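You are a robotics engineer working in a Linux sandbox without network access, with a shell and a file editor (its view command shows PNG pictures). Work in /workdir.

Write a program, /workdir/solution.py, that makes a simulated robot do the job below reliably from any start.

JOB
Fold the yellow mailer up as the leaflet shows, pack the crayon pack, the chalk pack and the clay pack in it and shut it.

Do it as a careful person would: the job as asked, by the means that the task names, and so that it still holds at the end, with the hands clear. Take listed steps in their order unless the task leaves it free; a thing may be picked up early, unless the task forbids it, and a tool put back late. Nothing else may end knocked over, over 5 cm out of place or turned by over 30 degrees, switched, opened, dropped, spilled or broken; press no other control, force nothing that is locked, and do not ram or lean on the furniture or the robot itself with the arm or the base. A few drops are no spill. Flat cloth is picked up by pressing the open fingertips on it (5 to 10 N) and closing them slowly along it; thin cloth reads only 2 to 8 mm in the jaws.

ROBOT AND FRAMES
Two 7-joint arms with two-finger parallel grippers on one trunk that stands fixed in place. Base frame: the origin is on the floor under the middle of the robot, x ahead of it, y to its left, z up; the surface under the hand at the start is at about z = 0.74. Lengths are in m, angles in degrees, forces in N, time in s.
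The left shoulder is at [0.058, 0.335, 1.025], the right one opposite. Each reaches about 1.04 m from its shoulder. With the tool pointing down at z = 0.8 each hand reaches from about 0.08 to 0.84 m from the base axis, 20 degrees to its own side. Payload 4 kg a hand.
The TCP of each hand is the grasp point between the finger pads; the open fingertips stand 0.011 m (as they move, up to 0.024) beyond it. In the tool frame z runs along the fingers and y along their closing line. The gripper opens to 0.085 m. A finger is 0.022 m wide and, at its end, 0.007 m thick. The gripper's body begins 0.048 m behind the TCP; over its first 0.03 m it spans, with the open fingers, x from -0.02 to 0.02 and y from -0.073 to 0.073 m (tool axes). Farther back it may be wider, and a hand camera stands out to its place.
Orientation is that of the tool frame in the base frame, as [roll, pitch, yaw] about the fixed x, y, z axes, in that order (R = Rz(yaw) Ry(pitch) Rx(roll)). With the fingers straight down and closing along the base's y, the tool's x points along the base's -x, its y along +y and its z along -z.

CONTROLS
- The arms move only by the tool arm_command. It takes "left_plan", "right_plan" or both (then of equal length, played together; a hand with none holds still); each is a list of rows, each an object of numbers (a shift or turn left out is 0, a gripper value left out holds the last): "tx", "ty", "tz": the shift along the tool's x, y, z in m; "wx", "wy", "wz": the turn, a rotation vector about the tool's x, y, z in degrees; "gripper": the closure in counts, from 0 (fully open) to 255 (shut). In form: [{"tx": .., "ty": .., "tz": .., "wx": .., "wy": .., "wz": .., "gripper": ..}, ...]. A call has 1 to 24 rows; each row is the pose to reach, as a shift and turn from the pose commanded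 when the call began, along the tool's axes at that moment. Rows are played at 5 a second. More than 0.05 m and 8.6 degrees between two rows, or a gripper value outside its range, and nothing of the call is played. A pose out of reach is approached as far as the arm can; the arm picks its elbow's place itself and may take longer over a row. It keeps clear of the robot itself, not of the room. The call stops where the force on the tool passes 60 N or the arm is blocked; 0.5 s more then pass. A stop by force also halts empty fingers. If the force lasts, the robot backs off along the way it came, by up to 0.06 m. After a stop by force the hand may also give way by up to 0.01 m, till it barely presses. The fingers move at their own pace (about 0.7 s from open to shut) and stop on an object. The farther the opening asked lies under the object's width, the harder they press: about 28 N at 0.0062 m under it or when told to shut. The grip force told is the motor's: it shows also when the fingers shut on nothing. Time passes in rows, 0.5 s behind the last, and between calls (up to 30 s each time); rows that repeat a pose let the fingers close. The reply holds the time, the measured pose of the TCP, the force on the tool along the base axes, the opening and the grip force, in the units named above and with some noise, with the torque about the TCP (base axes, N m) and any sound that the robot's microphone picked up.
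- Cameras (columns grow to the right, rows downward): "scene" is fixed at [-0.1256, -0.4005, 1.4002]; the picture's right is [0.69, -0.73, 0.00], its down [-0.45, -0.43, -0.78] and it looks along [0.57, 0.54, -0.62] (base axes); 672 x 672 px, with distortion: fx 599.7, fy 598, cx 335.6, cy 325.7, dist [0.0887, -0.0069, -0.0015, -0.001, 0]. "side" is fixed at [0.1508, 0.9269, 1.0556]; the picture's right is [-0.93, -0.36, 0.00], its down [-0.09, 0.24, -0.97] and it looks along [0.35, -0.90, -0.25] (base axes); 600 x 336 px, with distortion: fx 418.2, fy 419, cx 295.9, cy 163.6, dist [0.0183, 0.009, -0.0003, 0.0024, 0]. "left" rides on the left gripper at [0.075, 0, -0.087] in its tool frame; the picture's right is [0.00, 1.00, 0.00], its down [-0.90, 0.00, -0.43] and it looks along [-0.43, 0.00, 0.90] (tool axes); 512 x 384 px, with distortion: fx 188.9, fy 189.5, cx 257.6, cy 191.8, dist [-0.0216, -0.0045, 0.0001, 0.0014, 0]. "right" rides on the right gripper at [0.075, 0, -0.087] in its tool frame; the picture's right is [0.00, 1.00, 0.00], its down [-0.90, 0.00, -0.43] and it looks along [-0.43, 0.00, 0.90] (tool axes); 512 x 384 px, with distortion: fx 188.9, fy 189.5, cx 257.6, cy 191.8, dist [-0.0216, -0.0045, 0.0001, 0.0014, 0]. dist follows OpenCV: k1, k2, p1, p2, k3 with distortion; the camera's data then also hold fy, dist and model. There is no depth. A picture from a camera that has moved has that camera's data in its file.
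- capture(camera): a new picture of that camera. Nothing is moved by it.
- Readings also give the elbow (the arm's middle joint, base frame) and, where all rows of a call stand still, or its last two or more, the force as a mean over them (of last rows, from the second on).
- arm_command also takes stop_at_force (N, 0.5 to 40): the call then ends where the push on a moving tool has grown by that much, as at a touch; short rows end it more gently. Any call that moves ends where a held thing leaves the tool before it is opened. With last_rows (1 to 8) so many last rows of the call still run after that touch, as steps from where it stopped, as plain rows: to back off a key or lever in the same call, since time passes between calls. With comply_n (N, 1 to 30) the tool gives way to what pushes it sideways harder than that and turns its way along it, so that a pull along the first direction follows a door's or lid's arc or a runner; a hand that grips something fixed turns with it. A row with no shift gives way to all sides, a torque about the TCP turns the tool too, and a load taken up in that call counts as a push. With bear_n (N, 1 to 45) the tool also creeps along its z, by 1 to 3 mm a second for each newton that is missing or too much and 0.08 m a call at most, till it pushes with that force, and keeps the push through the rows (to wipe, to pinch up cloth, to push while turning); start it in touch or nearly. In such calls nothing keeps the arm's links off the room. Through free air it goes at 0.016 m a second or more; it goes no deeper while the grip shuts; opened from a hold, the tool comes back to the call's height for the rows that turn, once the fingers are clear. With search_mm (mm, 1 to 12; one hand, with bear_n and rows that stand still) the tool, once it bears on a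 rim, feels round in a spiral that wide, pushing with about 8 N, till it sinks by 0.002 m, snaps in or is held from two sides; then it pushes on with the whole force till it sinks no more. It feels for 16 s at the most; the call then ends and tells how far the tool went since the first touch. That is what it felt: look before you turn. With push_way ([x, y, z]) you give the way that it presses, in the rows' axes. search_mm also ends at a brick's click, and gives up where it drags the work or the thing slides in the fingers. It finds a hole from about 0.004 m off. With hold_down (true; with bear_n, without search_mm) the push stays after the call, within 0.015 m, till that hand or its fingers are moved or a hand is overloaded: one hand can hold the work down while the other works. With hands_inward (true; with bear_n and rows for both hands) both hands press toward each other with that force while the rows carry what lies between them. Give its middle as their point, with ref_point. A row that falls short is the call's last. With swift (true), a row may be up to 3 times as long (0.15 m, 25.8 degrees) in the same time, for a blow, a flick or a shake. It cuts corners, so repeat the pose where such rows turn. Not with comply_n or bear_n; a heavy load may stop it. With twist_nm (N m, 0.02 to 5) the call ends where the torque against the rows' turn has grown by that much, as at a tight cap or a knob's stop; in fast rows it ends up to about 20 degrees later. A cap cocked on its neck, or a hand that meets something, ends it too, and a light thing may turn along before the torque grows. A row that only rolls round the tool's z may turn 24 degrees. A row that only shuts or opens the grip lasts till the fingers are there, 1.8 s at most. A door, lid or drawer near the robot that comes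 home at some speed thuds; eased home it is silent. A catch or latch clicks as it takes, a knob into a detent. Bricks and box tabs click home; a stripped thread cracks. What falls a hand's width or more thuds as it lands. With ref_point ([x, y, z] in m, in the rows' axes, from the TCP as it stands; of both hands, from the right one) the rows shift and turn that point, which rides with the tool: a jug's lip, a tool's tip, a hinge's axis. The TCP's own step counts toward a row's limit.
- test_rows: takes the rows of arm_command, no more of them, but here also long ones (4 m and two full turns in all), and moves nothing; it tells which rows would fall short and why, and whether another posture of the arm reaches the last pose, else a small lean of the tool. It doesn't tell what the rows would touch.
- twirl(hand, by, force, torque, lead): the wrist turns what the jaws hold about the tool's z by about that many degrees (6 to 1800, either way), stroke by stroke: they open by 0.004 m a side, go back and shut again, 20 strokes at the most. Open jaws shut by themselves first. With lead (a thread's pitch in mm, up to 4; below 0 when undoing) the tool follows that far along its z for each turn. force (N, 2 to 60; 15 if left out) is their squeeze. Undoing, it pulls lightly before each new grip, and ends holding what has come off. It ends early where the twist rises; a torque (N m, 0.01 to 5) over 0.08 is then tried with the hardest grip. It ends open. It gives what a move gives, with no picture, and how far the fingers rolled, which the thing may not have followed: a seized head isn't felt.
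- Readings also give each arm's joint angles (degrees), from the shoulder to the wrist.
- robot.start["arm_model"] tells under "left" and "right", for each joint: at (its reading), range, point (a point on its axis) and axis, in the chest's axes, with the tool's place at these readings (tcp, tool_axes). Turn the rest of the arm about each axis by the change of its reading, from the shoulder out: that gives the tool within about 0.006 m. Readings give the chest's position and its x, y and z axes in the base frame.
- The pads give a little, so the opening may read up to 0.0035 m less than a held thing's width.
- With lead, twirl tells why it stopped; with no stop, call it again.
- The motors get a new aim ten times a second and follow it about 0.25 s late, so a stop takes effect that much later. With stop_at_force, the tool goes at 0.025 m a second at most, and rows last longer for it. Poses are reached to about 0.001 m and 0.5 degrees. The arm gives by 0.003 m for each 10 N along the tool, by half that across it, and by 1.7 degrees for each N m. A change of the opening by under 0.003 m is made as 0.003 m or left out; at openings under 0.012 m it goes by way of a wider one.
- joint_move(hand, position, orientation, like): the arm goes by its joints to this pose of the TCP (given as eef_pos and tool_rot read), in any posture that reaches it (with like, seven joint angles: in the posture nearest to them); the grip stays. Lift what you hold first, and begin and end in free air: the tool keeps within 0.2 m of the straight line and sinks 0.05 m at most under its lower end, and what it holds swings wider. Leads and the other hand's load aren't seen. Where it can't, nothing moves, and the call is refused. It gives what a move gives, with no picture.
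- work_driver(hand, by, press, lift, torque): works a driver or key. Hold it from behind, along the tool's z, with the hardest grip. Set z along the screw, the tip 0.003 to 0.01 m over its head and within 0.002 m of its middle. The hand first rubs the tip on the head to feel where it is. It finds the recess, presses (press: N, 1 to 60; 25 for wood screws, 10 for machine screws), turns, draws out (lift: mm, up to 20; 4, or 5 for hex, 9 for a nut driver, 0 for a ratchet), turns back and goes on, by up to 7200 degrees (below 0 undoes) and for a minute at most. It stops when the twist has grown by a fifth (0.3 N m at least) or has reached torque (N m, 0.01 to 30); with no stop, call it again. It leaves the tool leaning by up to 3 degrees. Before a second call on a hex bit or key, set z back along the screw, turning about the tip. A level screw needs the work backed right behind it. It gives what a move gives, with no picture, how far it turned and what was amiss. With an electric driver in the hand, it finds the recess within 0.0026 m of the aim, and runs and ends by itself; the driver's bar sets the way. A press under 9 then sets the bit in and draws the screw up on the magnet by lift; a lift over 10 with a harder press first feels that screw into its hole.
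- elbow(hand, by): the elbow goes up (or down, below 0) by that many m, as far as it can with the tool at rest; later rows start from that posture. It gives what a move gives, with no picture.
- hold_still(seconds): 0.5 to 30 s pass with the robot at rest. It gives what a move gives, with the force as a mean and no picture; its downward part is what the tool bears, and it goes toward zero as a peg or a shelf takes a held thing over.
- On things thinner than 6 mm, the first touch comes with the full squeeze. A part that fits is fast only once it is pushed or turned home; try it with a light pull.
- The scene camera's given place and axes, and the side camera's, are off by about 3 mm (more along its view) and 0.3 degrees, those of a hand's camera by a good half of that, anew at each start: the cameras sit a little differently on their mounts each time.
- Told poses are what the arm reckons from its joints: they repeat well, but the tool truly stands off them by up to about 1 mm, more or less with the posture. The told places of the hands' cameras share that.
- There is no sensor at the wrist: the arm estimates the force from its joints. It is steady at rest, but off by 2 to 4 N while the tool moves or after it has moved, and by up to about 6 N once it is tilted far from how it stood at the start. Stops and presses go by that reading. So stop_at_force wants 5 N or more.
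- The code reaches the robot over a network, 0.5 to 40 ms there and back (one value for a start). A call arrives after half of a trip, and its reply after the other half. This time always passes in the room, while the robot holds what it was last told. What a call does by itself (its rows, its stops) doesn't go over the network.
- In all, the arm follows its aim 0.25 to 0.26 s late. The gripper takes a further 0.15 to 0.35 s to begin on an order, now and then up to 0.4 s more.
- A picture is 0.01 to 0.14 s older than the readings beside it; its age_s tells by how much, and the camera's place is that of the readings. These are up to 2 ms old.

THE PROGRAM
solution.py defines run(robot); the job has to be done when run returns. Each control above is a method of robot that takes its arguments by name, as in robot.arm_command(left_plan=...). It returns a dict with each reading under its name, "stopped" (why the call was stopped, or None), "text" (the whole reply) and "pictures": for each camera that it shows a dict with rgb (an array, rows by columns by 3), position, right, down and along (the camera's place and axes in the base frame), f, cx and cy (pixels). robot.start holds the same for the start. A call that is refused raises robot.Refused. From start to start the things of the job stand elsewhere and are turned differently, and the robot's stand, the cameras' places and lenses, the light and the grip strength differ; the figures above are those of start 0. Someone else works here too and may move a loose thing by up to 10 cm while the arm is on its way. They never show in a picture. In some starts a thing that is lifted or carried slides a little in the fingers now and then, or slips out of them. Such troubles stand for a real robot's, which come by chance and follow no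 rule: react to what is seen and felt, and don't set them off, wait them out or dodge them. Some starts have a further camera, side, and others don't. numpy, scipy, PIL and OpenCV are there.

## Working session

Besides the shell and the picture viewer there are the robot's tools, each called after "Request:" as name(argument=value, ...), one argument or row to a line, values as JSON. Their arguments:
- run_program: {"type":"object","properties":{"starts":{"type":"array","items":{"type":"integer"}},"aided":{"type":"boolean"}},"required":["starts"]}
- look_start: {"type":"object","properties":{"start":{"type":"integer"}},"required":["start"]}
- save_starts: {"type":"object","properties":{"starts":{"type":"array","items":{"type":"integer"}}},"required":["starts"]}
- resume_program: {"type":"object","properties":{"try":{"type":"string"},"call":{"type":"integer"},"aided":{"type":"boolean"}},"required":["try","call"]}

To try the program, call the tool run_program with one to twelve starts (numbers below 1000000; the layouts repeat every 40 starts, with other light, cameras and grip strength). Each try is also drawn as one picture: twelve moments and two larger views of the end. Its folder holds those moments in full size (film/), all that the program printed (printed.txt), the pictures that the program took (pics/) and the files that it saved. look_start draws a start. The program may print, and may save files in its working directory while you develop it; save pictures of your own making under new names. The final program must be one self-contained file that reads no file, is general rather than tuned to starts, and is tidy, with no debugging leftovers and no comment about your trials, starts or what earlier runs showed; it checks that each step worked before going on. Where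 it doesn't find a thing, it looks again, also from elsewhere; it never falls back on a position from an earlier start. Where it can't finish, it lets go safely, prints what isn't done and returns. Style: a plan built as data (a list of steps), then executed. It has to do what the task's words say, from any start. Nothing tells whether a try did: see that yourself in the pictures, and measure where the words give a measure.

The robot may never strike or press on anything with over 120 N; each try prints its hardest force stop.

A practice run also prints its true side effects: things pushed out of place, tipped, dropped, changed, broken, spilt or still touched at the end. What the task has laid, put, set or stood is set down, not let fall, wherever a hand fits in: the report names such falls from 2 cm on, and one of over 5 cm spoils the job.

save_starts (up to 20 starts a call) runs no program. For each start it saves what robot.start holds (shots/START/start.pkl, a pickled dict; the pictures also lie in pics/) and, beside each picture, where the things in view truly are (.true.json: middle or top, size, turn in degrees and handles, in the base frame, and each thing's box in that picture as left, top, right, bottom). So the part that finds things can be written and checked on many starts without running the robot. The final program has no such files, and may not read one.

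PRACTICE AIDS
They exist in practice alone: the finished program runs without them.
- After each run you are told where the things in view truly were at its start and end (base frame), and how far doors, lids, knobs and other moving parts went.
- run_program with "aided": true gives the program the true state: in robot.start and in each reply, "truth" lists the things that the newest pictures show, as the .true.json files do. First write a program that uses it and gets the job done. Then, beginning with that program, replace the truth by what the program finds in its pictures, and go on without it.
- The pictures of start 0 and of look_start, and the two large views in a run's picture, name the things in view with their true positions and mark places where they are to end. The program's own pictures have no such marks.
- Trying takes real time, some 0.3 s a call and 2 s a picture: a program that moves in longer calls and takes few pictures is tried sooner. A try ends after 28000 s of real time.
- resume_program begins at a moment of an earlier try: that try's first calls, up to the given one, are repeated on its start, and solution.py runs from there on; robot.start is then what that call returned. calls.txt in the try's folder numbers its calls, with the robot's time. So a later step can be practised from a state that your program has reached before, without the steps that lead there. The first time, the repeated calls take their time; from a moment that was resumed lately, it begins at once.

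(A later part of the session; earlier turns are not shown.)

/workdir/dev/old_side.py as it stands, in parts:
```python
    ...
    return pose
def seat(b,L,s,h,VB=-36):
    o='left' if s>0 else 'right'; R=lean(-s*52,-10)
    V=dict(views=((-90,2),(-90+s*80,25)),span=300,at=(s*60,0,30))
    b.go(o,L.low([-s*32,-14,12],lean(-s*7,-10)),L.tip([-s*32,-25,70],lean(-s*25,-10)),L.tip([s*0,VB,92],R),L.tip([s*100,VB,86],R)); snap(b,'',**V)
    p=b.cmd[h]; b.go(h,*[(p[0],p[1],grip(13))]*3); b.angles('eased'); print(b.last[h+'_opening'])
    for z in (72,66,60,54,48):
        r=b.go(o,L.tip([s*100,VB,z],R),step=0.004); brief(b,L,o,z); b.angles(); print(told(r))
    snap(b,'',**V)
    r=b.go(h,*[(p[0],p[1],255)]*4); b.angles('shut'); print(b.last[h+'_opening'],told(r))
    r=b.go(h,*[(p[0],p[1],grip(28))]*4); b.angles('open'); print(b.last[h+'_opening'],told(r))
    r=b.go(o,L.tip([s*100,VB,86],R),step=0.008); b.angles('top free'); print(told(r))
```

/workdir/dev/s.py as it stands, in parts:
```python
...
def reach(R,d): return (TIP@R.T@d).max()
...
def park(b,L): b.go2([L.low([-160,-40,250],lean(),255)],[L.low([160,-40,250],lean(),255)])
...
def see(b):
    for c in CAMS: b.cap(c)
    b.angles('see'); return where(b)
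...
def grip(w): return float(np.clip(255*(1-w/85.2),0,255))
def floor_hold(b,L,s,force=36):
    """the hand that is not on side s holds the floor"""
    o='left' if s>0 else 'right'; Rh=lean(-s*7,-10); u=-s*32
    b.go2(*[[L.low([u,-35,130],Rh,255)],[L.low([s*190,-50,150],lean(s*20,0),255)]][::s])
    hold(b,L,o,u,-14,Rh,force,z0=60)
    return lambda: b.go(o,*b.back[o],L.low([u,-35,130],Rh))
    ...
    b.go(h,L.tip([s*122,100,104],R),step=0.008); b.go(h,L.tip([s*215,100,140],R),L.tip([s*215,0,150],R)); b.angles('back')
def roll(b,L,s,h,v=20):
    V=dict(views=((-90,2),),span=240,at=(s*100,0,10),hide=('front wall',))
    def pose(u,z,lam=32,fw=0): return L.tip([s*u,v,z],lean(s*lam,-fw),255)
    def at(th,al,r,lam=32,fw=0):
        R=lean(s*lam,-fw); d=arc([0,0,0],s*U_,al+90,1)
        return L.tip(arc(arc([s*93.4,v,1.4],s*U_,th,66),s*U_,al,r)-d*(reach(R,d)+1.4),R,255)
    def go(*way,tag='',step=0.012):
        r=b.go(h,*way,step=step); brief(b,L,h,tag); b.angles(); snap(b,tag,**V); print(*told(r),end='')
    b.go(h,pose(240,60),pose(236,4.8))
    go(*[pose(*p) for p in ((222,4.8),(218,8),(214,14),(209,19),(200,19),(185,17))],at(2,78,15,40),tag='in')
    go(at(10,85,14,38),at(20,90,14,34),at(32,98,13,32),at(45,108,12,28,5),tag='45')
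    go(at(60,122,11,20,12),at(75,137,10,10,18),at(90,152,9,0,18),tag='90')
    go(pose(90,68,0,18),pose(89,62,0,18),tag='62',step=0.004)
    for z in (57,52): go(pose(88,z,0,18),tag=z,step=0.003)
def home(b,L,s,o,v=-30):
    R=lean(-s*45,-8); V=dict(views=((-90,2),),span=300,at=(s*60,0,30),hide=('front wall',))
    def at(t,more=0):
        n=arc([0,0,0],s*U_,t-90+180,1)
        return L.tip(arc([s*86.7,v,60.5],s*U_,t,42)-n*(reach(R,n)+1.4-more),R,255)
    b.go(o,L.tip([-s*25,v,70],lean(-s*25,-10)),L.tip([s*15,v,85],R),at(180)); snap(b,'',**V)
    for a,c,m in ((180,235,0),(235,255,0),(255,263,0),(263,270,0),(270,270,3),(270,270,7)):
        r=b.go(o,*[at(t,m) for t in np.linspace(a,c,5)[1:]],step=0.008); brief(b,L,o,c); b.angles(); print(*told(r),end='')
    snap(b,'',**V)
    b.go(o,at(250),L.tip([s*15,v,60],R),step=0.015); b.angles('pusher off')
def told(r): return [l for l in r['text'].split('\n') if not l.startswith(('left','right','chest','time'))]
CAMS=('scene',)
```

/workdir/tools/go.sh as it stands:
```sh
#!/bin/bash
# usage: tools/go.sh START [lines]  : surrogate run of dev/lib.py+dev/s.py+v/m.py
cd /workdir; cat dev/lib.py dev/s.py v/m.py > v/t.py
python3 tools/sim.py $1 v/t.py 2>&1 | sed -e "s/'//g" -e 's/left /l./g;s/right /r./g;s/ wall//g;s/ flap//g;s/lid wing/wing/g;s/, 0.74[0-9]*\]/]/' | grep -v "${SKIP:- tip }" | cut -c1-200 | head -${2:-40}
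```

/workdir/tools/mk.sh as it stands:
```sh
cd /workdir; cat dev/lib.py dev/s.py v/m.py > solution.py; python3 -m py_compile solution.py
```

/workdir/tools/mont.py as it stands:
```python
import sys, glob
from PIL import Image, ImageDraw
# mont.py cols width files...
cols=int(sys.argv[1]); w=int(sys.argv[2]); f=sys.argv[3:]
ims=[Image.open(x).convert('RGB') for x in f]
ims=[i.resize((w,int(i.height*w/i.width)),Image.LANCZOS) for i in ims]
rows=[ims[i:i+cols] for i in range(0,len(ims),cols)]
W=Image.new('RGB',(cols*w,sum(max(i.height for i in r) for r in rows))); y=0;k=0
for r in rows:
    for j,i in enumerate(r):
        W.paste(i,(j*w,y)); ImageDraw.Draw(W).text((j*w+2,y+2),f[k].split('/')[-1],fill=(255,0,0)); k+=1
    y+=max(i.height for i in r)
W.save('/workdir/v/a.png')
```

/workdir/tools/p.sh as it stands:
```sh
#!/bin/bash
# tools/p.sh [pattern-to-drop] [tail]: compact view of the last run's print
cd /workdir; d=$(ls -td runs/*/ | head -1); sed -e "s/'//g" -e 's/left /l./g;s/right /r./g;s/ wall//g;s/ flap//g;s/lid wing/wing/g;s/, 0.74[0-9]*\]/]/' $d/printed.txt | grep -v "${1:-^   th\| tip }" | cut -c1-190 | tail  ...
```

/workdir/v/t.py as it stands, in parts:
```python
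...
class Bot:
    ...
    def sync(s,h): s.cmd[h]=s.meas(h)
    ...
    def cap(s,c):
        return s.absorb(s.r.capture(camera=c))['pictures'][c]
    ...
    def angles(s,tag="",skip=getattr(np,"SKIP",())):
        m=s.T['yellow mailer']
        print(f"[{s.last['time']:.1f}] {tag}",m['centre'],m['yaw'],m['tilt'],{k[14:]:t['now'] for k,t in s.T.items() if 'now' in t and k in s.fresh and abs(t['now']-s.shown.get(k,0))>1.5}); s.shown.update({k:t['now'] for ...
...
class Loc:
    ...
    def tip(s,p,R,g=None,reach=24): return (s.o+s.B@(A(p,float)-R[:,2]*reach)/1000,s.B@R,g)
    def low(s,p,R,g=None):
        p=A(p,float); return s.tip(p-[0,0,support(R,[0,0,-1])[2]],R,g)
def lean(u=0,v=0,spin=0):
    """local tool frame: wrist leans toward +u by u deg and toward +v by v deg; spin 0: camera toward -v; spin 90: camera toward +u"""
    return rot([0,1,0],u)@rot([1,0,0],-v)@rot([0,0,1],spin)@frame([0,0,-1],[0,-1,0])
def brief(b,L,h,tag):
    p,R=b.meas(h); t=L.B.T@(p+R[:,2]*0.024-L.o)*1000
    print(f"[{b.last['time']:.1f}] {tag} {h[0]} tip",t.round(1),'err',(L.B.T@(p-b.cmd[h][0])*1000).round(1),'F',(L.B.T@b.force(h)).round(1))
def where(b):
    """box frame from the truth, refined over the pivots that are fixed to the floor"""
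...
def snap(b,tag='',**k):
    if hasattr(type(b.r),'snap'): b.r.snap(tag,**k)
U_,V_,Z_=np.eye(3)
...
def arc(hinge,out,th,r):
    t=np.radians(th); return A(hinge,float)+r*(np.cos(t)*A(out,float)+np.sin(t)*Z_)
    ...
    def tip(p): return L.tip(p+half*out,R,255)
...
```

View /workdir/v/s.png

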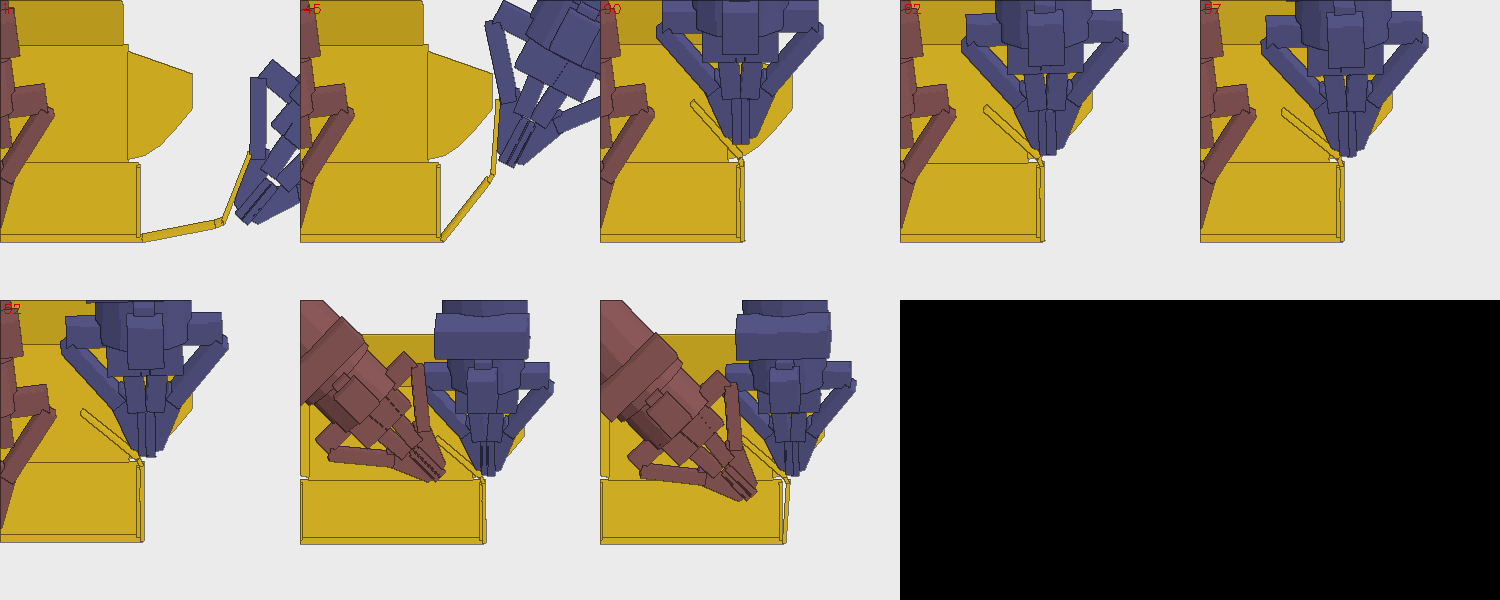

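```bash
cd /workdir; sed -n '190,203p' runs/030_start34/calls.txt | tr '\n' ';'; python3 - <<'E'
s=open('dev/s.py').read()
old=open('dev/old_side.py').read()
i=s.index('def roll'); j=s.index('def home')
s=s[:i]+old[:old.index('def seat')]+'''def press_top(b,L,s,h,v=0,fw=12):
    V=dict(views=((-90,2),),span=240,at=(s*100,0,10),hide=('front wall',))
    def pose(u,z,lam=0): return L.tip([s*u,v,z],lean(s*lam,-fw),255)
    def at(th,al,r,lam=0,gap=0):
        R=lean(s*lam,-fw); d=arc([0,0,0],s*U_,th+al+90,1); top=arc(arc([s*93.4,v,1.4],s*U_,th,59.1),s*U_,th+35,6.7)
        return L.tip(arc(top,s*U_,th+al,r)-d*(reach(R,d)+1.4+gap),R,255)
    def go(*way,tag='',step=0.012):
        r=b.go(h,*way,step=step); brief(b,L,h,tag); b.angles(); snap(b,tag,**V); print(*told(r),end='')
    b.go(h,pose(170,110,10),at(40,65,4,10,12))
    go(at(50,70,4,10),at(62,74,4,5),tag='62'); go(at(76,76,4),at(90,78,4),tag='90')
    go(pose(88,66),pose(87,62),tag='62',step=0.004)
    for z in (57,52): go(pose(86,z),tag=z,step=0.003)
'''+s[j:]
open('dev/s.py','w').write(s)
E
cat > v/m.py <<'E'
CAMS=('scene','right')
SIM=dict(box=(0.428,0.22,-95),fold={'front wall':73,'back wall':75,'ear':90,'tuck flap':20,'right inner wall':33,'right wall top':33,'right outer wall':50})
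def run(robot):
    b=Bot(robot); L=see(b)
    if hasattr(robot,'snap'): park(b,L); floor_hold(b,L,1)
    press_top(b,L,1,'right'); b.cap('right')
    b.go('right',L.tip([88,0,70],lean(0,-12)),step=0.004); b.angles('eased'); b.go('right',L.tip([110,0,90],lean(0,-12)),L.tip([160,0,120],lean(0,-12))); see(b)
E
SKIP=xxx tools/go.sh 34 60
```

```text
190 263.1 s arm_command;191 265.0 s arm_command;192 266.7 s arm_command;193 266.8 s capture;194 266.8 s capture;195 267.8 s arm_command;196 268.7 s arm_command;197 269.6 s arm_command;198 270.6 s arm_command;199 271.5 s arm_command;200 274.4 s arm_command;201 275.9 s arm_command;202 277.4 s arm_command;203 278.8 s arm_command;[0.2] see [0.428, 0.22] -95.0 0.0 {front: 73.0, back: 75.0, tuck: 20.0, r.front ear: 90.0, r.back ear: 90.0, r.outer: 50.0, r.wall top: 33.0, r.inner: 33.0, l.front ear: 90.0, l.back ear: 90.0}
[5.6] hold l tip [-32.2 -14.1   5.2] err [ 1.3  2.  10.6] F [ 0.8  1.6 32.7]
   ## call 8 [] {r:wedge>r.inner: 1.5}
[8.0] 62 r tip [123.3  -0.3  68.7] err [ 0.5 -0.3  0.3] F [ 0.8 -0.4  0.9]
[8.0]  [0.4277, 0.2202] -95.1 0.1 {back: 81.8, r.outer: 61.1, r.wall top: 36.1}
[9.1] 90 r tip [87.  -0.6 72.4] err [ 0.3 -0.5  0.6] F [ 0.4 -0.9  2.1]
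[9.1]  [0.4277, 0.2202] -95.1 0.1 {r.outer: 71.5, r.wall top: 49.3, r.inner: 48.2}
[10.2] 62 r tip [86.7 -3.3 66. ] err [-0.2 -3.   4.1] F [-0.  -5.8 13.9]
[10.2]  [0.4275, 0.2202] -95.2 0.0 {r.front ear: 92.7, r.outer: 67.1, r.wall top: 53.7, r.inner: 57.5}
[10.9] 57 r tip [85.3 -3.3 65.6] err [-0.6 -3.   8.7] F [-0.9 -6.2 28.6]
[10.9]  [0.4273, 0.2202] -95.3 0.0 {r.front ear: 96.8}
[11.6] 52 r tip [85.2 -3.3 65.4] err [-0.7 -3.1 13.4] F [-1.2 -7.3 43.6]
[11.6]  [0.4272, 0.2202] -95.3 0.0 {}
[12.9] eased [0.4271, 0.2202] -95.3 0.0 {r.outer: 64.3, r.inner: 52.6}
[13.8] see [0.4271, 0.2202] -95.3 0.1 {r.outer: 56.5, r.wall top: 37.2, r.inner: 37.2}
sim 17 calls 14 s; real 3 hardest 44
```

View /workdir/v/s.png

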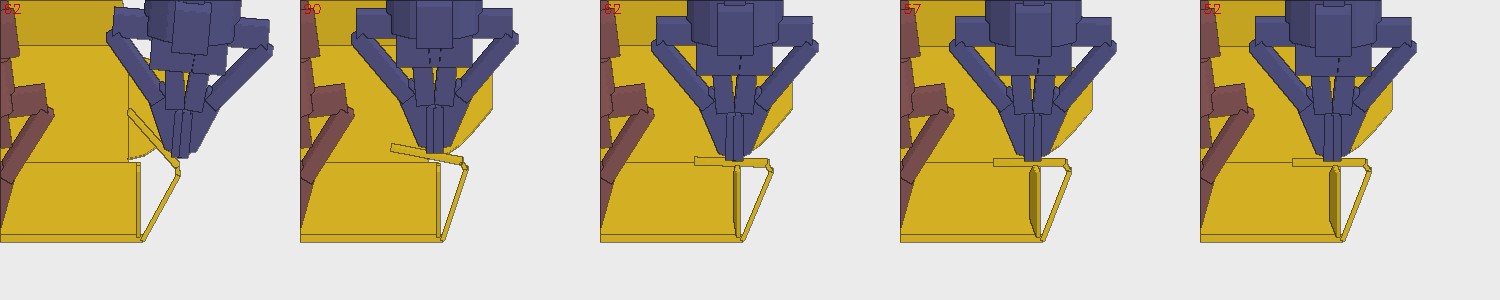

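```bash
cd /workdir; python3 - <<'E'
s=open('dev/s.py').read()
i=s.index('def press_top'); j=s.index('def home')
s=s[:i]+'''def roll(b,L,s,h,v=0,fw=12):
    V=dict(views=((-90,2),),span=240,at=(s*100,0,10),hide=('front wall',))
    def pose(u,z,lam=32,fw=0): return L.tip([s*u,v,z],lean(s*lam,-fw),255)
    def at(th,al,r,lam=32,fw=0):
        R=lean(s*lam,-fw); d=arc([0,0,0],s*U_,al+90,1)
        return L.tip(arc(arc([s*93.4,v,1.4],s*U_,th,66),s*U_,al,r)-d*(reach(R,d)+1.4),R,255)
    def go(*way,tag='',step=0.012):
        r=b.go(h,*way,step=step); brief(b,L,h,tag); b.angles(); snap(b,tag,**V); print(*told(r),end='')
    b.go(h,pose(240,60),pose(236,4.8))
    go(*[pose(*p) for p in ((222,4.8),(218,8),(214,14),(209,19),(200,21),(185,22))],at(2,81,19),tag='in')
    go(at(10,88,18),at(20,95,17),at(32,100,17),at(45,108,17,28,4),tag='45')
    go(at(60,120,16,20,8),at(75,133,15,10,fw),at(92,150,14,0,fw),tag='90')
    go(pose(83,70,0,fw),pose(84,65,0,fw),tag='65',step=0.004)
    for z in (60,55,51): go(pose(84.5,z,0,fw),tag=z,step=0.003)
'''+s[j:]
open('dev/s.py','w').write(s)
E
cat > v/m.py <<'E'
CAMS=('scene','right')
import os
SIM=dict(box=(0.428,0.22,-95),fold={'front wall':84,'back wall':84,'ear':90,'tuck flap':20,'inner wall':18},err=(0,float(os.environ.get('E',0)),0))
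def run(robot):
    b=Bot(robot); L=see(b)
    if hasattr(robot,'snap'): park(b,L); floor_hold(b,L,1)
    roll(b,L,1,'right'); b.cap('right')
    b.go('right',L.tip([86,0,70],lean(0,-12)),step=0.004); b.angles('eased'); b.go('right',L.tip([110,0,90],lean(0,-12)),L.tip([160,0,120],lean(0,-12))); see(b)
E
for e in -3 3; do E=$e SKIP='##\| tip ' tools/go.sh 34 60 | tail -9; done; SKIP=xxx tools/go.sh 34 60
```

```text
[11.1]  [0.4273, 0.239] -94.6 0.0 {r.outer: 9.0, r.wall top: 11.9, r.inner: 66.7}
[12.8]  [0.4272, 0.2376] -94.8 0.0 {back: 92.0, r.outer: 0.1, r.wall top: -0.0, r.inner: 26.2}
[14.1]  [0.4272, 0.2369] -94.9 0.1 {}
[14.8]  [0.4272, 0.2365] -95.0 0.1 {}
[15.5]  [0.4271, 0.2362] -95.0 0.0 {}
[16.2]  [0.4271, 0.236] -95.0 0.0 {}
[17.5] eased [0.4271, 0.2356] -95.1 0.1 {}
[18.4] see [0.4271, 0.2353] -95.1 0.1 {}
sim 19 calls 18 s; real 4 hardest 38
[11.1]  [0.4269, 0.2233] -95.6 0.0 {r.outer: 40.3}
[12.8]  [0.4324, 0.2261] -92.3 0.0 {back: 89.2, r.outer: 18.4, r.wall top: 0.0, r.inner: 40.2}
[14.1]  [0.4321, 0.226] -92.4 0.1 {back: 91.3}
[14.8]  [0.4319, 0.2259] -92.4 0.1 {}
[15.5]  [0.4318, 0.2259] -92.4 0.1 {}
[16.2]  [0.431, 0.2256] -92.9 0.0 {front: 87.2}
[17.5] eased [0.4308, 0.2255] -92.9 0.0 {}
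[18.4] see [0.4308, 0.2255] -92.9 0.1 {}
sim 19 calls 18 s; real 4 hardest 33
[0.2] see [0.428, 0.22] -95.0 0.0 {front: 84.0, back: 84.0, tuck: 20.0, r.front ear: 90.0, r.back ear: 90.0, r.inner: 18.0, l.front ear: 90.0, l.back ear: 90.0, l.inner: 18.0}
[5.6] hold l tip [-32.2 -14.1   5.2] err [ 1.3  2.  10.6] F [ 0.7  1.5 32.6]
   ## call 8 [] {r:wedge>r.inner: 4.8}
[9.4] in r tip [173.6  -0.3  20.9] err [ 1.2 -0.3  0.1] F [ 3.  -0.7  0.7]
[9.4]  [0.4277, 0.2204] -95.1 0.1 {back: 92.0, r.outer: 9.4, r.wall top: 11.6, r.inner: 55.5}
   ## call 9 [] {r:wedge>r.inner: 6.4}
[11.1] 45 r tip [143.6  -1.5  66.9] err [ 2.1 -1.4  0.6] F [ 4.8 -2.1  3.4]
[11.1]  [0.4271, 0.2203] -95.5 0.0 {r.outer: 36.7, r.inner: 58.3}
   ## call 10 [] {r:block>tuck: 10.6}
[12.8] 90 r tip [83.1  0.3 80.9] err [0.7 0.2 0.5] F [-1.   0.  -0.7]
[12.8]  [0.431, 0.2223] -93.1 0.1 {back: 88.8, r.outer: 15.2, r.wall top: -0.0, r.inner: 39.0}
[14.1] 65 r tip [84. -0. 65.] err [ 0. -0. -0.] F [ 0. -0. -0.]
[14.1]  [0.431, 0.2223] -93.1 0.1 {back: 90.8}
[14.8] 60 r tip [84.5 -0.  60. ] err [ 0. -0.  0.] F [ 0. -0.  0.]
[14.8]  [0.4309, 0.2223] -93.1 0.1 {}
[15.5] 55 r tip [84.5 -0.  55. ] err [ 0. -0.  0.] F [ 0. -0.  0.]
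[15.5]  [0.4309, 0.2223] -93.1 0.1 {}
[16.2] 51 r tip [84.6  1.  52.1] err [0.1 0.9 1. ] F [0.1 1.2 2.9]
[16.2]  [0.4304, 0.2221] -93.3 0.0 {front: 86.1}
[17.5] eased [0.4303, 0.2221] -93.3 0.0 {}
[18.4] see [0.4302, 0.2221] -93.3 0.1 {}
sim 19 calls 18 s; real 4 hardest 33
```

View /workdir/v/s.png

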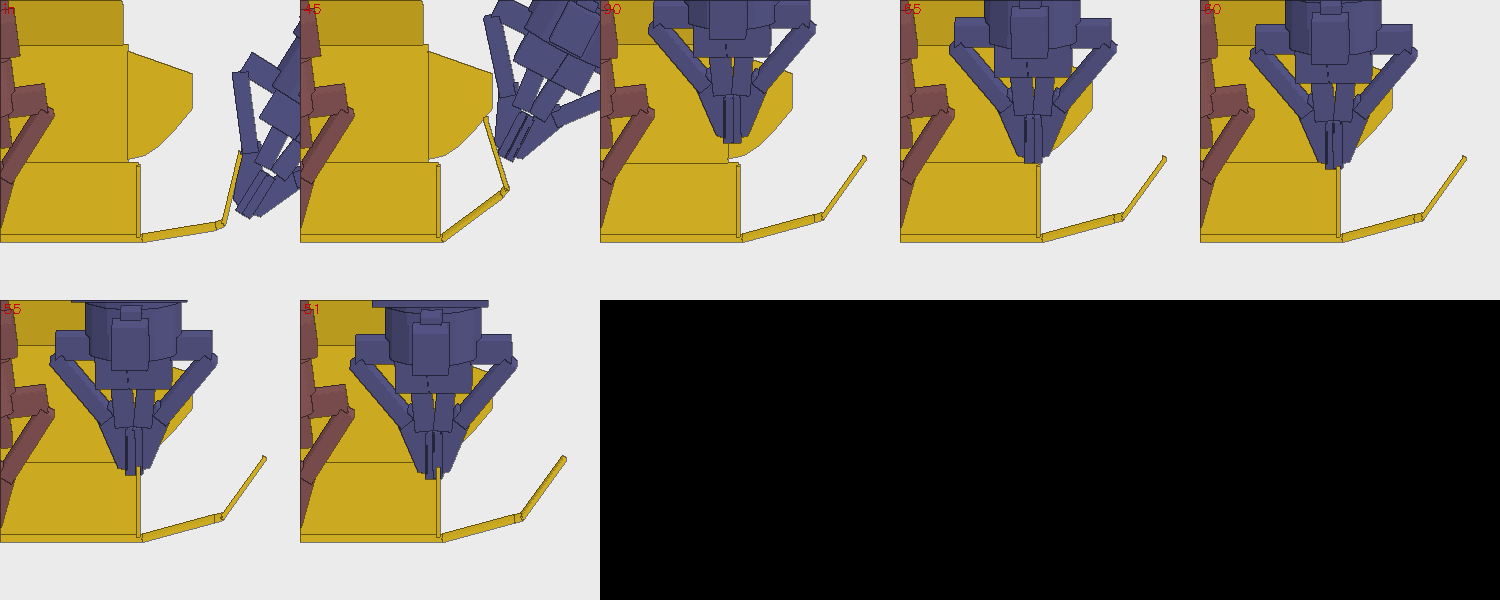

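```bash
cd /workdir; python3 - <<'E'
s=open('dev/s.py').read()
i=s.index('def roll'); j=s.index('def home')
s=s[:i]+'''def pinch(b,L,s,o,force=30):
    """hand o takes both ears on side -s by their tips and draws them down"""
    R=lean(0,-10); u=-s*90
    def at(z,w=None): return L.low([u,1.5,z],R,None if w is None else grip(w))
    b.go(o,at(100,22),at(65)); b.go(o,at(11),step=0.02); r=b.go(o,*[at(11,0)]*5); b.angles('pinched'); print(b.last[o+'_opening'],*told(r))
    for z in (7,3,2.8-force*0.33): r=b.go(o,at(z),step=0.004); brief(b,L,o,z); b.angles(); print(*told(r),end='')
    snap(b,'',views=((-160,20),))
'''+s[j:]
open('dev/s.py','w').write(s)
E
cat > v/m.py <<'E'
CAMS=('scene','right')
SIM=dict(box=(0.428,0.22,-95),fold={'front wall':75,'back wall':76,'ear':90,'tuck flap':20,'inner wall':18})
def run(robot):
    b=Bot(robot); L=see(b)
    if hasattr(robot,'snap'): park(b,L)
    else: p,R=b.cmd['left']; b.go('left',(p+[0,0,0.025],R),step=0.008); b.sync('left'); b.go('left',L.low([-32,-25,100],lean(-7,-10)))
    pinch(b,L,1,'left'); b.cap('left'); L=where(b); s=1; h='right'
    V=dict(views=((-90,2),),span=240,at=(s*100,0,10),hide=('front wall',)); v=-12
    def pose(u,z,lam=32): return L.tip([s*u,v,z],lean(s*lam,-6),255)
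    def at(th,al,r,lam=32):
        R=lean(s*lam,-6); d=arc([0,0,0],s*U_,al+90,1)
        return L.tip(arc(arc([s*93.4,v,1.4],s*U_,th,66),s*U_,al,r)-d*(reach(R,d)+1.4),R,255)
    def go(*way,tag='',step=0.012):
        r=b.go(h,*way,step=step); brief(b,L,h,tag); b.angles(); snap(b,tag,**V); print(*told(r),end='')
    b.go(h,pose(240,60),pose(236,6))
    go(*[pose(*p) for p in ((222,6),(218,9),(214,14),(209,19),(200,21),(185,22))],at(2,81,17),tag='in')
    go(at(10,90,16),at(20,100,16),at(32,112,15),at(45,125,15),tag=45)
    go(at(60,140,16),at(75,155,17),at(88,168,18,26),tag=90)
    for p in ((76,68,20),(74,62,18),(73,56,18),(73,51,18),(73,46,18),(73,41,18)): go(pose(*p),tag=p[1],step=0.004)
    b.go(h,pose(70,60,18),pose(72,85,25),pose(95,105),pose(140,120),step=0.015); b.angles('released'); see(b)
E
SKIP=xxx tools/go.sh 34 60
```

```text
[0.2] see [0.428, 0.22] -95.0 0.0 {front: 75.0, back: 76.0, tuck: 20.0, r.front ear: 90.0, r.back ear: 90.0, r.inner: 18.0, l.front ear: 90.0, l.back ear: 90.0, l.inner: 18.0}
[5.8] pinched [0.4279, 0.22] -95.0 0.0 {}
0.0027527679003344595 
[6.3] 7 l tip [-90.    1.5  12.7] err [ 0.  -0.1  3.7] F [ 0.  -1.3 11.7]
[6.3]  [0.4279, 0.22] -95.0 0.0 {}
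[6.8] 3 l tip [-89.8   1.6   9.5] err [0.2 0.  4.5] F [ 0.3 -1.2 14.2]
[6.8]  [0.4277, 0.2199] -95.1 0.0 {front: 77.5, back: 78.9}
[7.7] -7.1000000000000005 l tip [-89.9   1.6   4.8] err [ 0.1 -0.2  9.9] F [ 0.1 -3.8 31.2]
[7.7]  [0.4277, 0.2199] -95.1 0.0 {front: 81.2, back: 84.0}
   ## call 12 [] {r:wedge>r.inner: 9.6}
[11.9] in r tip [173.6 -12.3  18.9] err [ 1.1 -0.3  0.1] F [ 2.8 -0.7  0.8]
[11.9]  [0.4276, 0.2201] -95.2 0.0 {r.outer: 8.1, r.wall top: 11.5, r.inner: 58.1}
   ## call 13 [] {r:wedge>r.inner: 6.4}
[13.6] 45 r tip [137.3 -13.   63.2] err [ 1.5 -0.9 -0.1] F [ 3.1 -1.5  0.9]
[13.6]  [0.4272, 0.2199] -95.5 0.0 {r.outer: 54.3, r.wall top: 5.8, r.inner: 40.3}
   ## call 14 [] {r:wedge>r.inner: 3.5}
[15.1] 90 r tip [ 81.  -12.6  76.1] err [ 1.9 -0.6  1. ] F [ 4.2 -1.1  4.1]
[15.1]  [0.4272, 0.2199] -95.5 0.0 {r.back ear: 92.4, r.outer: 90.8, r.wall top: 11.4, r.inner: 48.4}
[16.0] 68 r tip [ 77.4 -13.3  72.5] err [ 1.4 -1.1  4.5] F [ 4.5 -1.5 14.6]
[16.0]  [0.4271, 0.2199] -95.6 0.0 {r.front ear: 91.7, r.wall top: 24.8, r.inner: 50.8}
[16.7] 62 r tip [ 73.4 -13.8  66.3] err [-0.4 -1.6  4.3] F [ 1.  -2.6 13.1]
[16.7]  [0.4271, 0.2199] -95.6 0.0 {r.front ear: 93.6, r.wall top: 56.0, r.inner: 49.2}
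   ## call 17 [] {r:wedge>r.inner: 11.0}
[17.4] 56 r tip [ 71.3 -13.7  61.4] err [-1.4 -1.5  5.3] F [-0.5 -2.2 15.8]
[17.4]  [0.4271, 0.2199] -95.6 0.0 {r.outer: 88.7, r.wall top: 74.4, r.inner: 43.7}
   ## call 18 [] {r:wedge>r.inner: 22.4}
[18.1] 51 r tip [ 69.2 -13.6  58.4] err [-3.2 -1.4  7.2] F [-3.  -2.4 20.5]
[18.1]  [0.4271, 0.2199] -95.6 0.0 {r.front ear: 88.5, r.wall top: 76.2, r.inner: 50.8}
   ## call 19 [] {r:wedge>r.inner: 20.8}
[18.8] 46 r tip [ 65.7 -13.   53.1] err [-6.4 -0.9  6.8] F [-9.  -1.7 17.6]
[18.8]  [0.4271, 0.2199] -95.6 0.0 {r.back ear: 89.9, r.inner: 64.3}
   ## call 20 [] {r:wedge>r.inner: 31.5}
[19.5] 41 r tip [ 62.9 -12.5  49.6] err [-8.9 -0.4  8.2] F [-12.7  -0.4  20.7]
[19.5]  [0.4271, 0.2195] -95.6 0.0 {r.wall top: 73.9}
   ## call 21 [] {r:wedge>r.inner: 13.5}
[22.0] released [0.4273, 0.2194] -95.4 0.0 {r.front ear: 86.8, r.outer: 45.7, r.wall top: 37.1, r.inner: 33.0}
[22.0] see [0.4273, 0.2194] -95.4 0.0 {}
sim 23 calls 22 s; real 11 hardest 31
```

View /workdir/v/s.png

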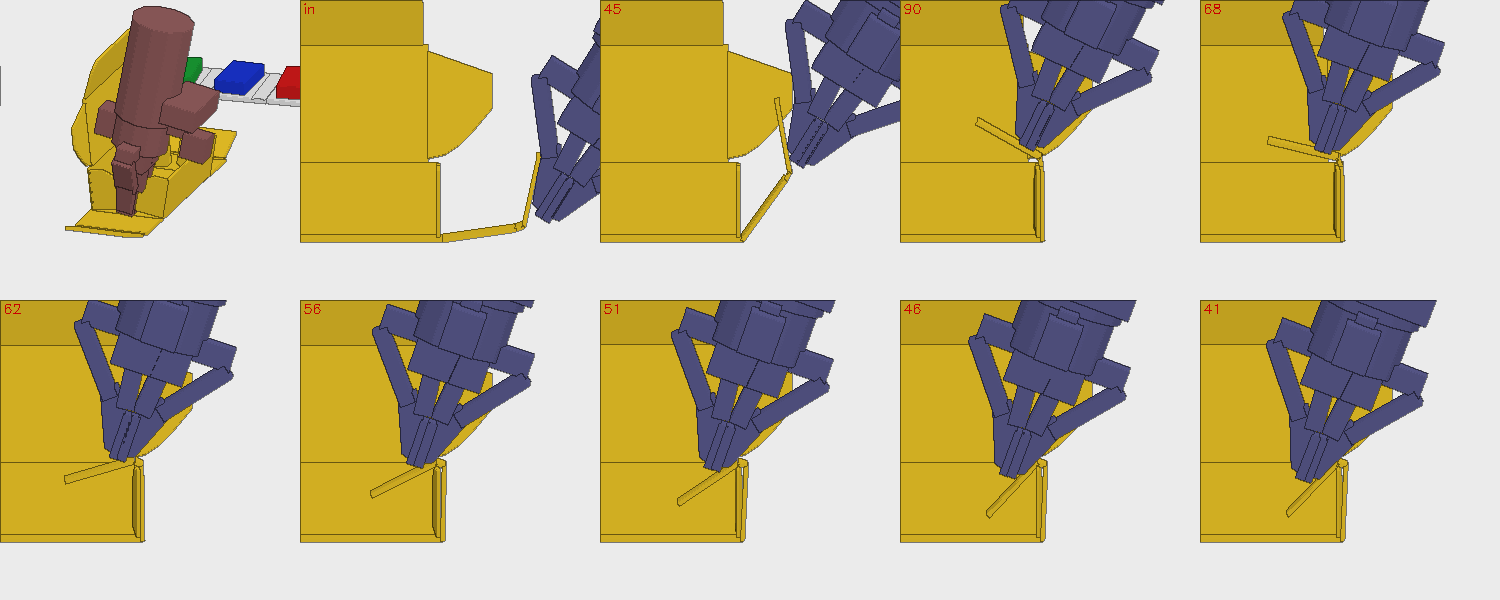

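```bash
cd /workdir; sed -i 's/b.go(o,at(11),step=0.02); r=b.go(o,\*\[at(11,0)\]\*5)/b.go(o,at(17),step=0.02); r=b.go(o,*[at(17,0)]*5)/; s/for z in (7,3,2.8-force\*0.33)/for z in (8,2,2.8-force*0.33)/' dev/s.py; sed -i 's/,(73,41,18))/)/' v/m.py; tools/go.sh 34 8; tools/mk.sh; sed -n '184,188p' runs/029_start34/calls.txt
```

```text
[0.2] see [0.428, 0.22] -95.0 0.0 {front: 75.0, back: 76.0, tuck: 20.0, r.front ear: 90.0, r.back ear: 90.0, r.inner: 18.0, l.front ear: 90.0, l.back ear: 90.0, l.inner: 18.0}
[5.8] pinched [0.4279, 0.22] -95.0 0.0 {}
0.0027442979978197462 
[6.7]  [0.4276, 0.2199] -95.1 0.0 {front: 77.3, back: 79.3}
[7.4]  [0.4275, 0.22] -95.2 0.0 {front: 81.9, back: 85.4}
[8.3]  [0.4276, 0.2202] -95.1 0.0 {front: 84.8, back: 88.8}
   ## call 12 [] {r:wedge>r.inner: 9.9}
[12.5]  [0.4276, 0.2204] -95.2 0.0 {r.outer: 8.1, r.wall top: 11.4, r.inner: 58.2}
184 255.3 s arm_command
185 257.0 s arm_command
186 258.9 s arm_command
187 258.9 s capture
188 259.0 s capture
```

Request:
resume_program(
  try="029_start34",
  call=186,
  aided=true,
)

```text
start 34: the program ran to its end; ended at 287 s after 22 calls; force stops 1, the hardest at 62 N; side effects: kit box is still touched; kit box left front ear is still touched; kit box left back ear is still touched; kit box left side is still touched; picture: runs/033_start34/film.png
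truly, at the start (base frame, m): yellow mailer middle [0.352, 0.158, 0.741], turned -92.0 degrees; crayon pack middle [0.34, -0.212, 0.753], turned -85.0 degrees; yellow mailer inside top [0.356, 0.158, 0.743], turned -92.0 degrees; chalk pack middle [0.42, -0.211, 0.753], turned -94.0 degrees; clay pack middle [0.5, -0.21, 0.753], turned -86.0 degrees; yellow mailer lid middle [0.507, 0.152, 0.741], turned to -0.0 degrees (shut 90.0, open 0.0); yellow mailer tuck flap middle [0.58, 0.149, 0.741], turned to -0.0 degrees (shut 90.0, open 0.0); yellow mailer left lid wing middle [0.511, 0.255, 0.741], turned to 0.0 degrees (shut 90.0, open 0.0); yellow mailer back wall middle [0.43, 0.155, 0.741], turned to -0.0 degrees (shut 90.0, open 0.0); yellow mailer right lid wing middle [0.503, 0.049, 0.741], turned to 0.0 degrees (shut 90.0, open 0.0); yellow mailer left back ear middle [0.433, 0.266, 0.741], turned to 0.0 degrees (shut 90.0, open 0.0); art goods tray middle [0.42, -0.211, 0.747], turned -89.0 degrees; mailer leaflet middle [0.758, 0.158, 0.873], turned -86.0 degrees; yellow mailer right back ear middle [0.425, 0.044, 0.741], turned to 0.0 degrees (shut 90.0, open 0.0); green plug middle [0.527, -0.377, 0.746], turned -90.0 degrees; yellow mailer left outer wall middle [0.356, 0.281, 0.741], turned to -0.0 degrees (shut 90.0, open 0.0)
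truly, at the end (base frame, m): yellow mailer middle [0.427, 0.224, 0.742], turned -95.0 degrees; crayon pack middle [0.34, -0.212, 0.753], turned -85.0 degrees; yellow mailer inside top [0.431, 0.224, 0.743], turned -95.0 degrees; chalk pack middle [0.42, -0.211, 0.753], turned -94.0 degrees; clay pack middle [0.5, -0.21, 0.753], turned -86.0 degrees; yellow mailer left front ear middle [0.4, 0.316, 0.774], turned to 91.5 degrees (shut 90.0, open 0.0); yellow mailer left back ear middle [0.47, 0.31, 0.774], turned to 91.4 degrees (shut 90.0, open 0.0); yellow mailer left outer wall middle [0.438, 0.346, 0.742], turned to -0.0 degrees (shut 90.0, open 0.0); yellow mailer right inner wall middle [0.416, 0.106, 0.822], turned to 24.2 degrees (shut 90.0, open 0.0); yellow mailer left wall top middle [0.441, 0.379, 0.742], turned to 0.7 degrees (shut 90.0, open 0.0); yellow mailer right wall top middle [0.415, 0.095, 0.792], turned to 35.2 degrees (shut 90.0, open 0.0); yellow mailer left inner wall middle [0.444, 0.409, 0.751], turned to 18.2 degrees (shut 90.0, open 0.0); yellow mailer front wall middle [0.371, 0.229, 0.77], turned to 75.1 degrees (shut 90.0, open 0.0); yellow mailer back wall middle [0.483, 0.219, 0.77], turned to 76.2 degrees (shut 90.0, open 0.0); yellow mailer right lid wing middle [0.491, 0.114, 0.845], turned to 1.4 degrees (shut 90.0, open 0.0); yellow mailer left lid wing middle [0.51, 0.32, 0.845], turned to 0.1 degrees (shut 90.0, open 0.0)
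truly, parts that move: yellow mailer lid turns from 90 (shut) to 0 (open) degrees: -0 at the start, -0 to 0.5 on the way, 0.4 at the end; yellow mailer tuck flap turns from 90 (shut) to 0 (open) degrees: -0 at the start, -0 to 19.3 on the way, 19.3 at the end; yellow mailer left lid wing turns from 90 (shut) to 0 (open) degrees: 0 at the start, 0 to 0.1 on the way, 0.1 at the end; yellow mailer back wall turns from 90 (shut) to 0 (open) degrees: -0 at the start, -0 to 92.4 on the way, 76.2 at the end; yellow mailer right lid wing turns from 90 (shut) to 0 (open) degrees: 0 at the start, 0 to 2.2 on the way, 1.4 at the end; yellow mailer left back ear turns from 90 (shut) to 0 (open) degrees: 0 at the start, 0 to 91.5 on the way, 91.4 at the end; yellow mailer right back ear turns from 90 (shut) to 0 (open) degrees: 0 at the start, 0 to 116.6 on the way, 116.6 at the end; yellow mailer left outer wall turns from 90 (shut) to 0 (open) degrees: -0 at the start, -0 to 0.1 on the way, -0 at the end
.426, 0.224, 0.741] -95.0 0 {}
[268.4] 2 l tip [-91.9   0.3   4.5] err [-1.8 -1.3  0.6] F [-3.  -5.6 34.7]
[268.4]  [0.426, 0.224, 0.742] -95.0 0 {}
[269.5] -7.1000000000000005 l tip [-91.9   0.3   4.2] err [-1.7 -1.3  9.4] F [-4.8 -9.1 58.3]
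[269.5]  [0.426, 0.224, 0.742] -95.0 0 {}
STOP stopped in row 10 (left hand): the force on the tool passed its limit at 62 N (the readings are from after the stop); the commanded pose is now the measured one
[275.2] in r tip [174.  -11.9  18.8] err [0. 0. 0.] F [ 2.  -0.4  1.9]
[275.2]  [0.427, 0.225, 0.741] -95.0 0 {'right inner wall': 50.0, 'right wall top': 12.5, 'right outer wall': 6.1}
stops so far: 1, the hardest at 62 N stopped in row 10 (left hand): the force on the tool passed its limit at 62 N (the readings are from after the stop); the commanded pose is now the measured one[277.2] 45 r tip [135.6 -12.7  64.3] err [-0.1 -0.7  0.9] F [0.9 0.6 1.3]
[277.2]  [0.427, 0.225, 0.741] -95.0 0 {'right inner wall': 42.1, 'right wall top': 10.2, 'right outer wall': 50.5}
stops so far: 1, the hardest at 62 N[278.9] 90 r tip [ 79.  -12.2  75.5] err [-0.1 -0.1  0.3] F [ 3.2 -0.   0.4]
[278.9]  [0.427, 0.225, 0.741] -95.0 0 {'right front ear': 108.2, 'right back ear': 110.6, 'right inner wall': 36.8, 'right outer wall': 94.6}
stops so far: 1, the hardest at 62 N[280.1] 68 r tip [ 74.6 -12.4  71.4] err [-1.4 -0.3  3.4] F [ 2.  -0.6  8.2]
[280.1]  [0.427, 0.225, 0.741] -95.0 0 {'right front ear': 111.6, 'right back ear': 113.8, 'right inner wall': 47.0, 'right wall top': 21.1}
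stops so far: 1, the hardest at 62 N[281.2] 62 r tip [ 71.8 -12.2  65.6] err [-2.1 -0.3  3.6] F [0.2 1.2 6.9]
[281.2]  [0.427, 0.225, 0.741] -95.0 0 {'right front ear': 109.9, 'right back ear': 112.2, 'right inner wall': 42.2, 'right wall top': 51.5}
stops so far: 1, the hardest at 62 N[282.1] 56 r tip [ 70.2 -12.5  61.8] err [-2.7 -0.5  5.8] F [ 1.  -0.8 10.5]
[282.1]  [0.427, 0.225, 0.741] -95.0 0 {'right wall top': 67.1}
stops so far: 1, the hardest at 62 N[283.1] 51 r tip [ 69.9 -12.5  61.7] err [-3.  -0.6 10.6] F [ 1.8 -0.5 18.1]
[283.1]  [0.427, 0.225, 0.741] -95.0 0 {}
stops so far: 1, the hardest at 62 N[284.0] 46 r tip [ 69.2 -12.3  61.4] err [-3.6 -0.4 15.3] F [ 2.2 -1.5 25.9]
[284.0]  [0.427, 0.225, 0.741] -95.0 0 {'right front ear': 114.0, 'right back ear': 116.6}
stops so far: 1, the hardest at 62 N[286.6] released [0.427, 0.224, 0.742] -95.0 0 {'right inner wall': 24.2, 'right wall top': 35.2}
[286.6] see [0.427, 0.224, 0.742] -95.0 0 {}
```

```bash
cd /workdir; tools/p.sh xxx 60 | head -12; ls runs/033_start34/pics; python3 tools/mont.py 2 640 $(ls runs/033_start34/pics/*left.png | head -1) $(ls runs/033_start34/pics/*scene.png | tail -1)
```

```text
[258.9] see [0.428, 0.22] -95.0 0 {front: 74.6, l.front ear: 90.8, l.back ear: 90.3, back: 76.5, r.front ear: 89.0, r.back ear: 88.7}
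[266.3] pinched [0.426, 0.224] -95.0 0 {l.inner: 18.2}
0.0028
[267.5] 8 l tip [-91.9   0.2   4.8] err [-1.8 -1.3 -5.1] F [-2.1 -3.3 21.8]
[267.5]  [0.426, 0.224] -95.0 0 {}
[268.4] 2 l tip [-91.9   0.3   4.5] err [-1.8 -1.3  0.6] F [-3.  -5.6 34.7]
[268.4]  [0.426, 0.224] -95.0 0 {}
[269.5] -7.1000000000000005 l tip [-91.9   0.3   4.2] err [-1.7 -1.3  9.4] F [-4.8 -9.1 58.3]
[269.5]  [0.426, 0.224] -95.0 0 {}
STOP stopped in row 10 (l.hand): the force on the tool passed its limit at 62 N (the readings are from after the stop); the commanded pose is now the measured one
[275.2] in r tip [174.  -11.9  18.8] err [0. 0. 0.] F [ 2.  -0.4  1.9]
[275.2]  [0.427, 0.225] -95.0 0 {r.inner: 50.0, r.wall top: 12.5, r.outer: 6.1}
226_scene.json
226_scene.png
227_right.json
227_right.png
235_left.json
235_left.png
247_scene.json
247_scene.png
248_right.json
248_right.png
```

View /workdir/v/a.png

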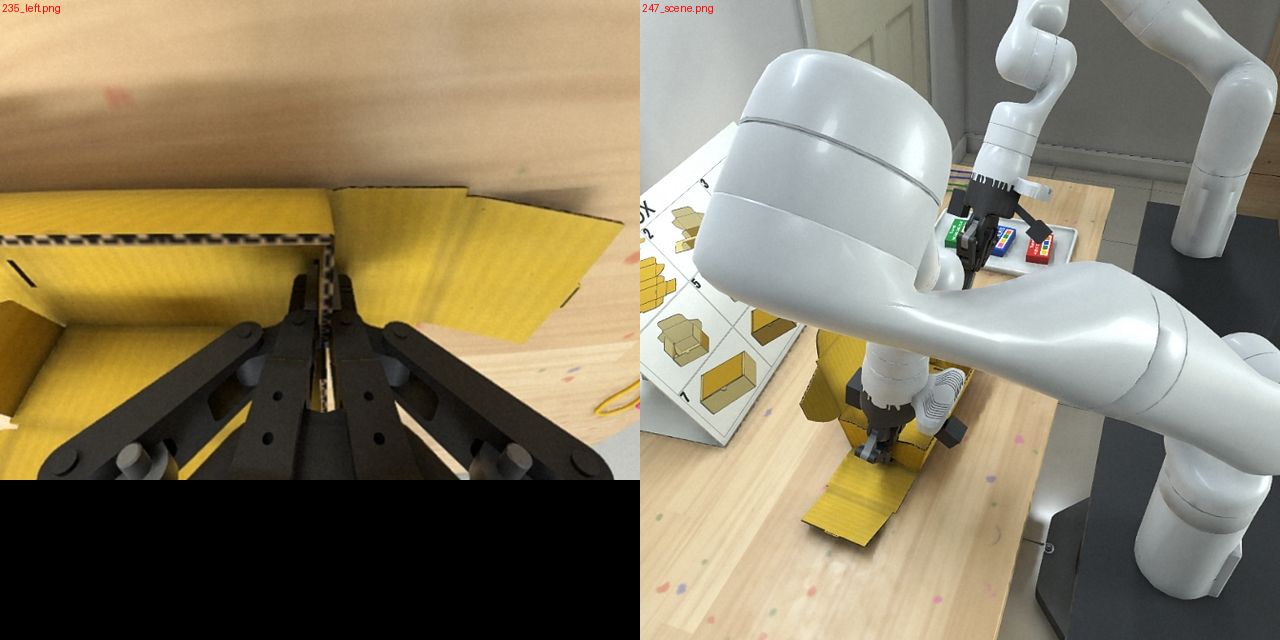

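```bash
cd /workdir; sed -i "s/hasattr(robot,'snap')/hasattr(type(robot),'snap')/" v/m.py; sed -i "s/if not l.startswith(('left','right','chest','time'))/if not l.startswith(('left','right','chest','time','stop'))/" dev/s.py; tools/mk.sh
```

```text
(no output)
```

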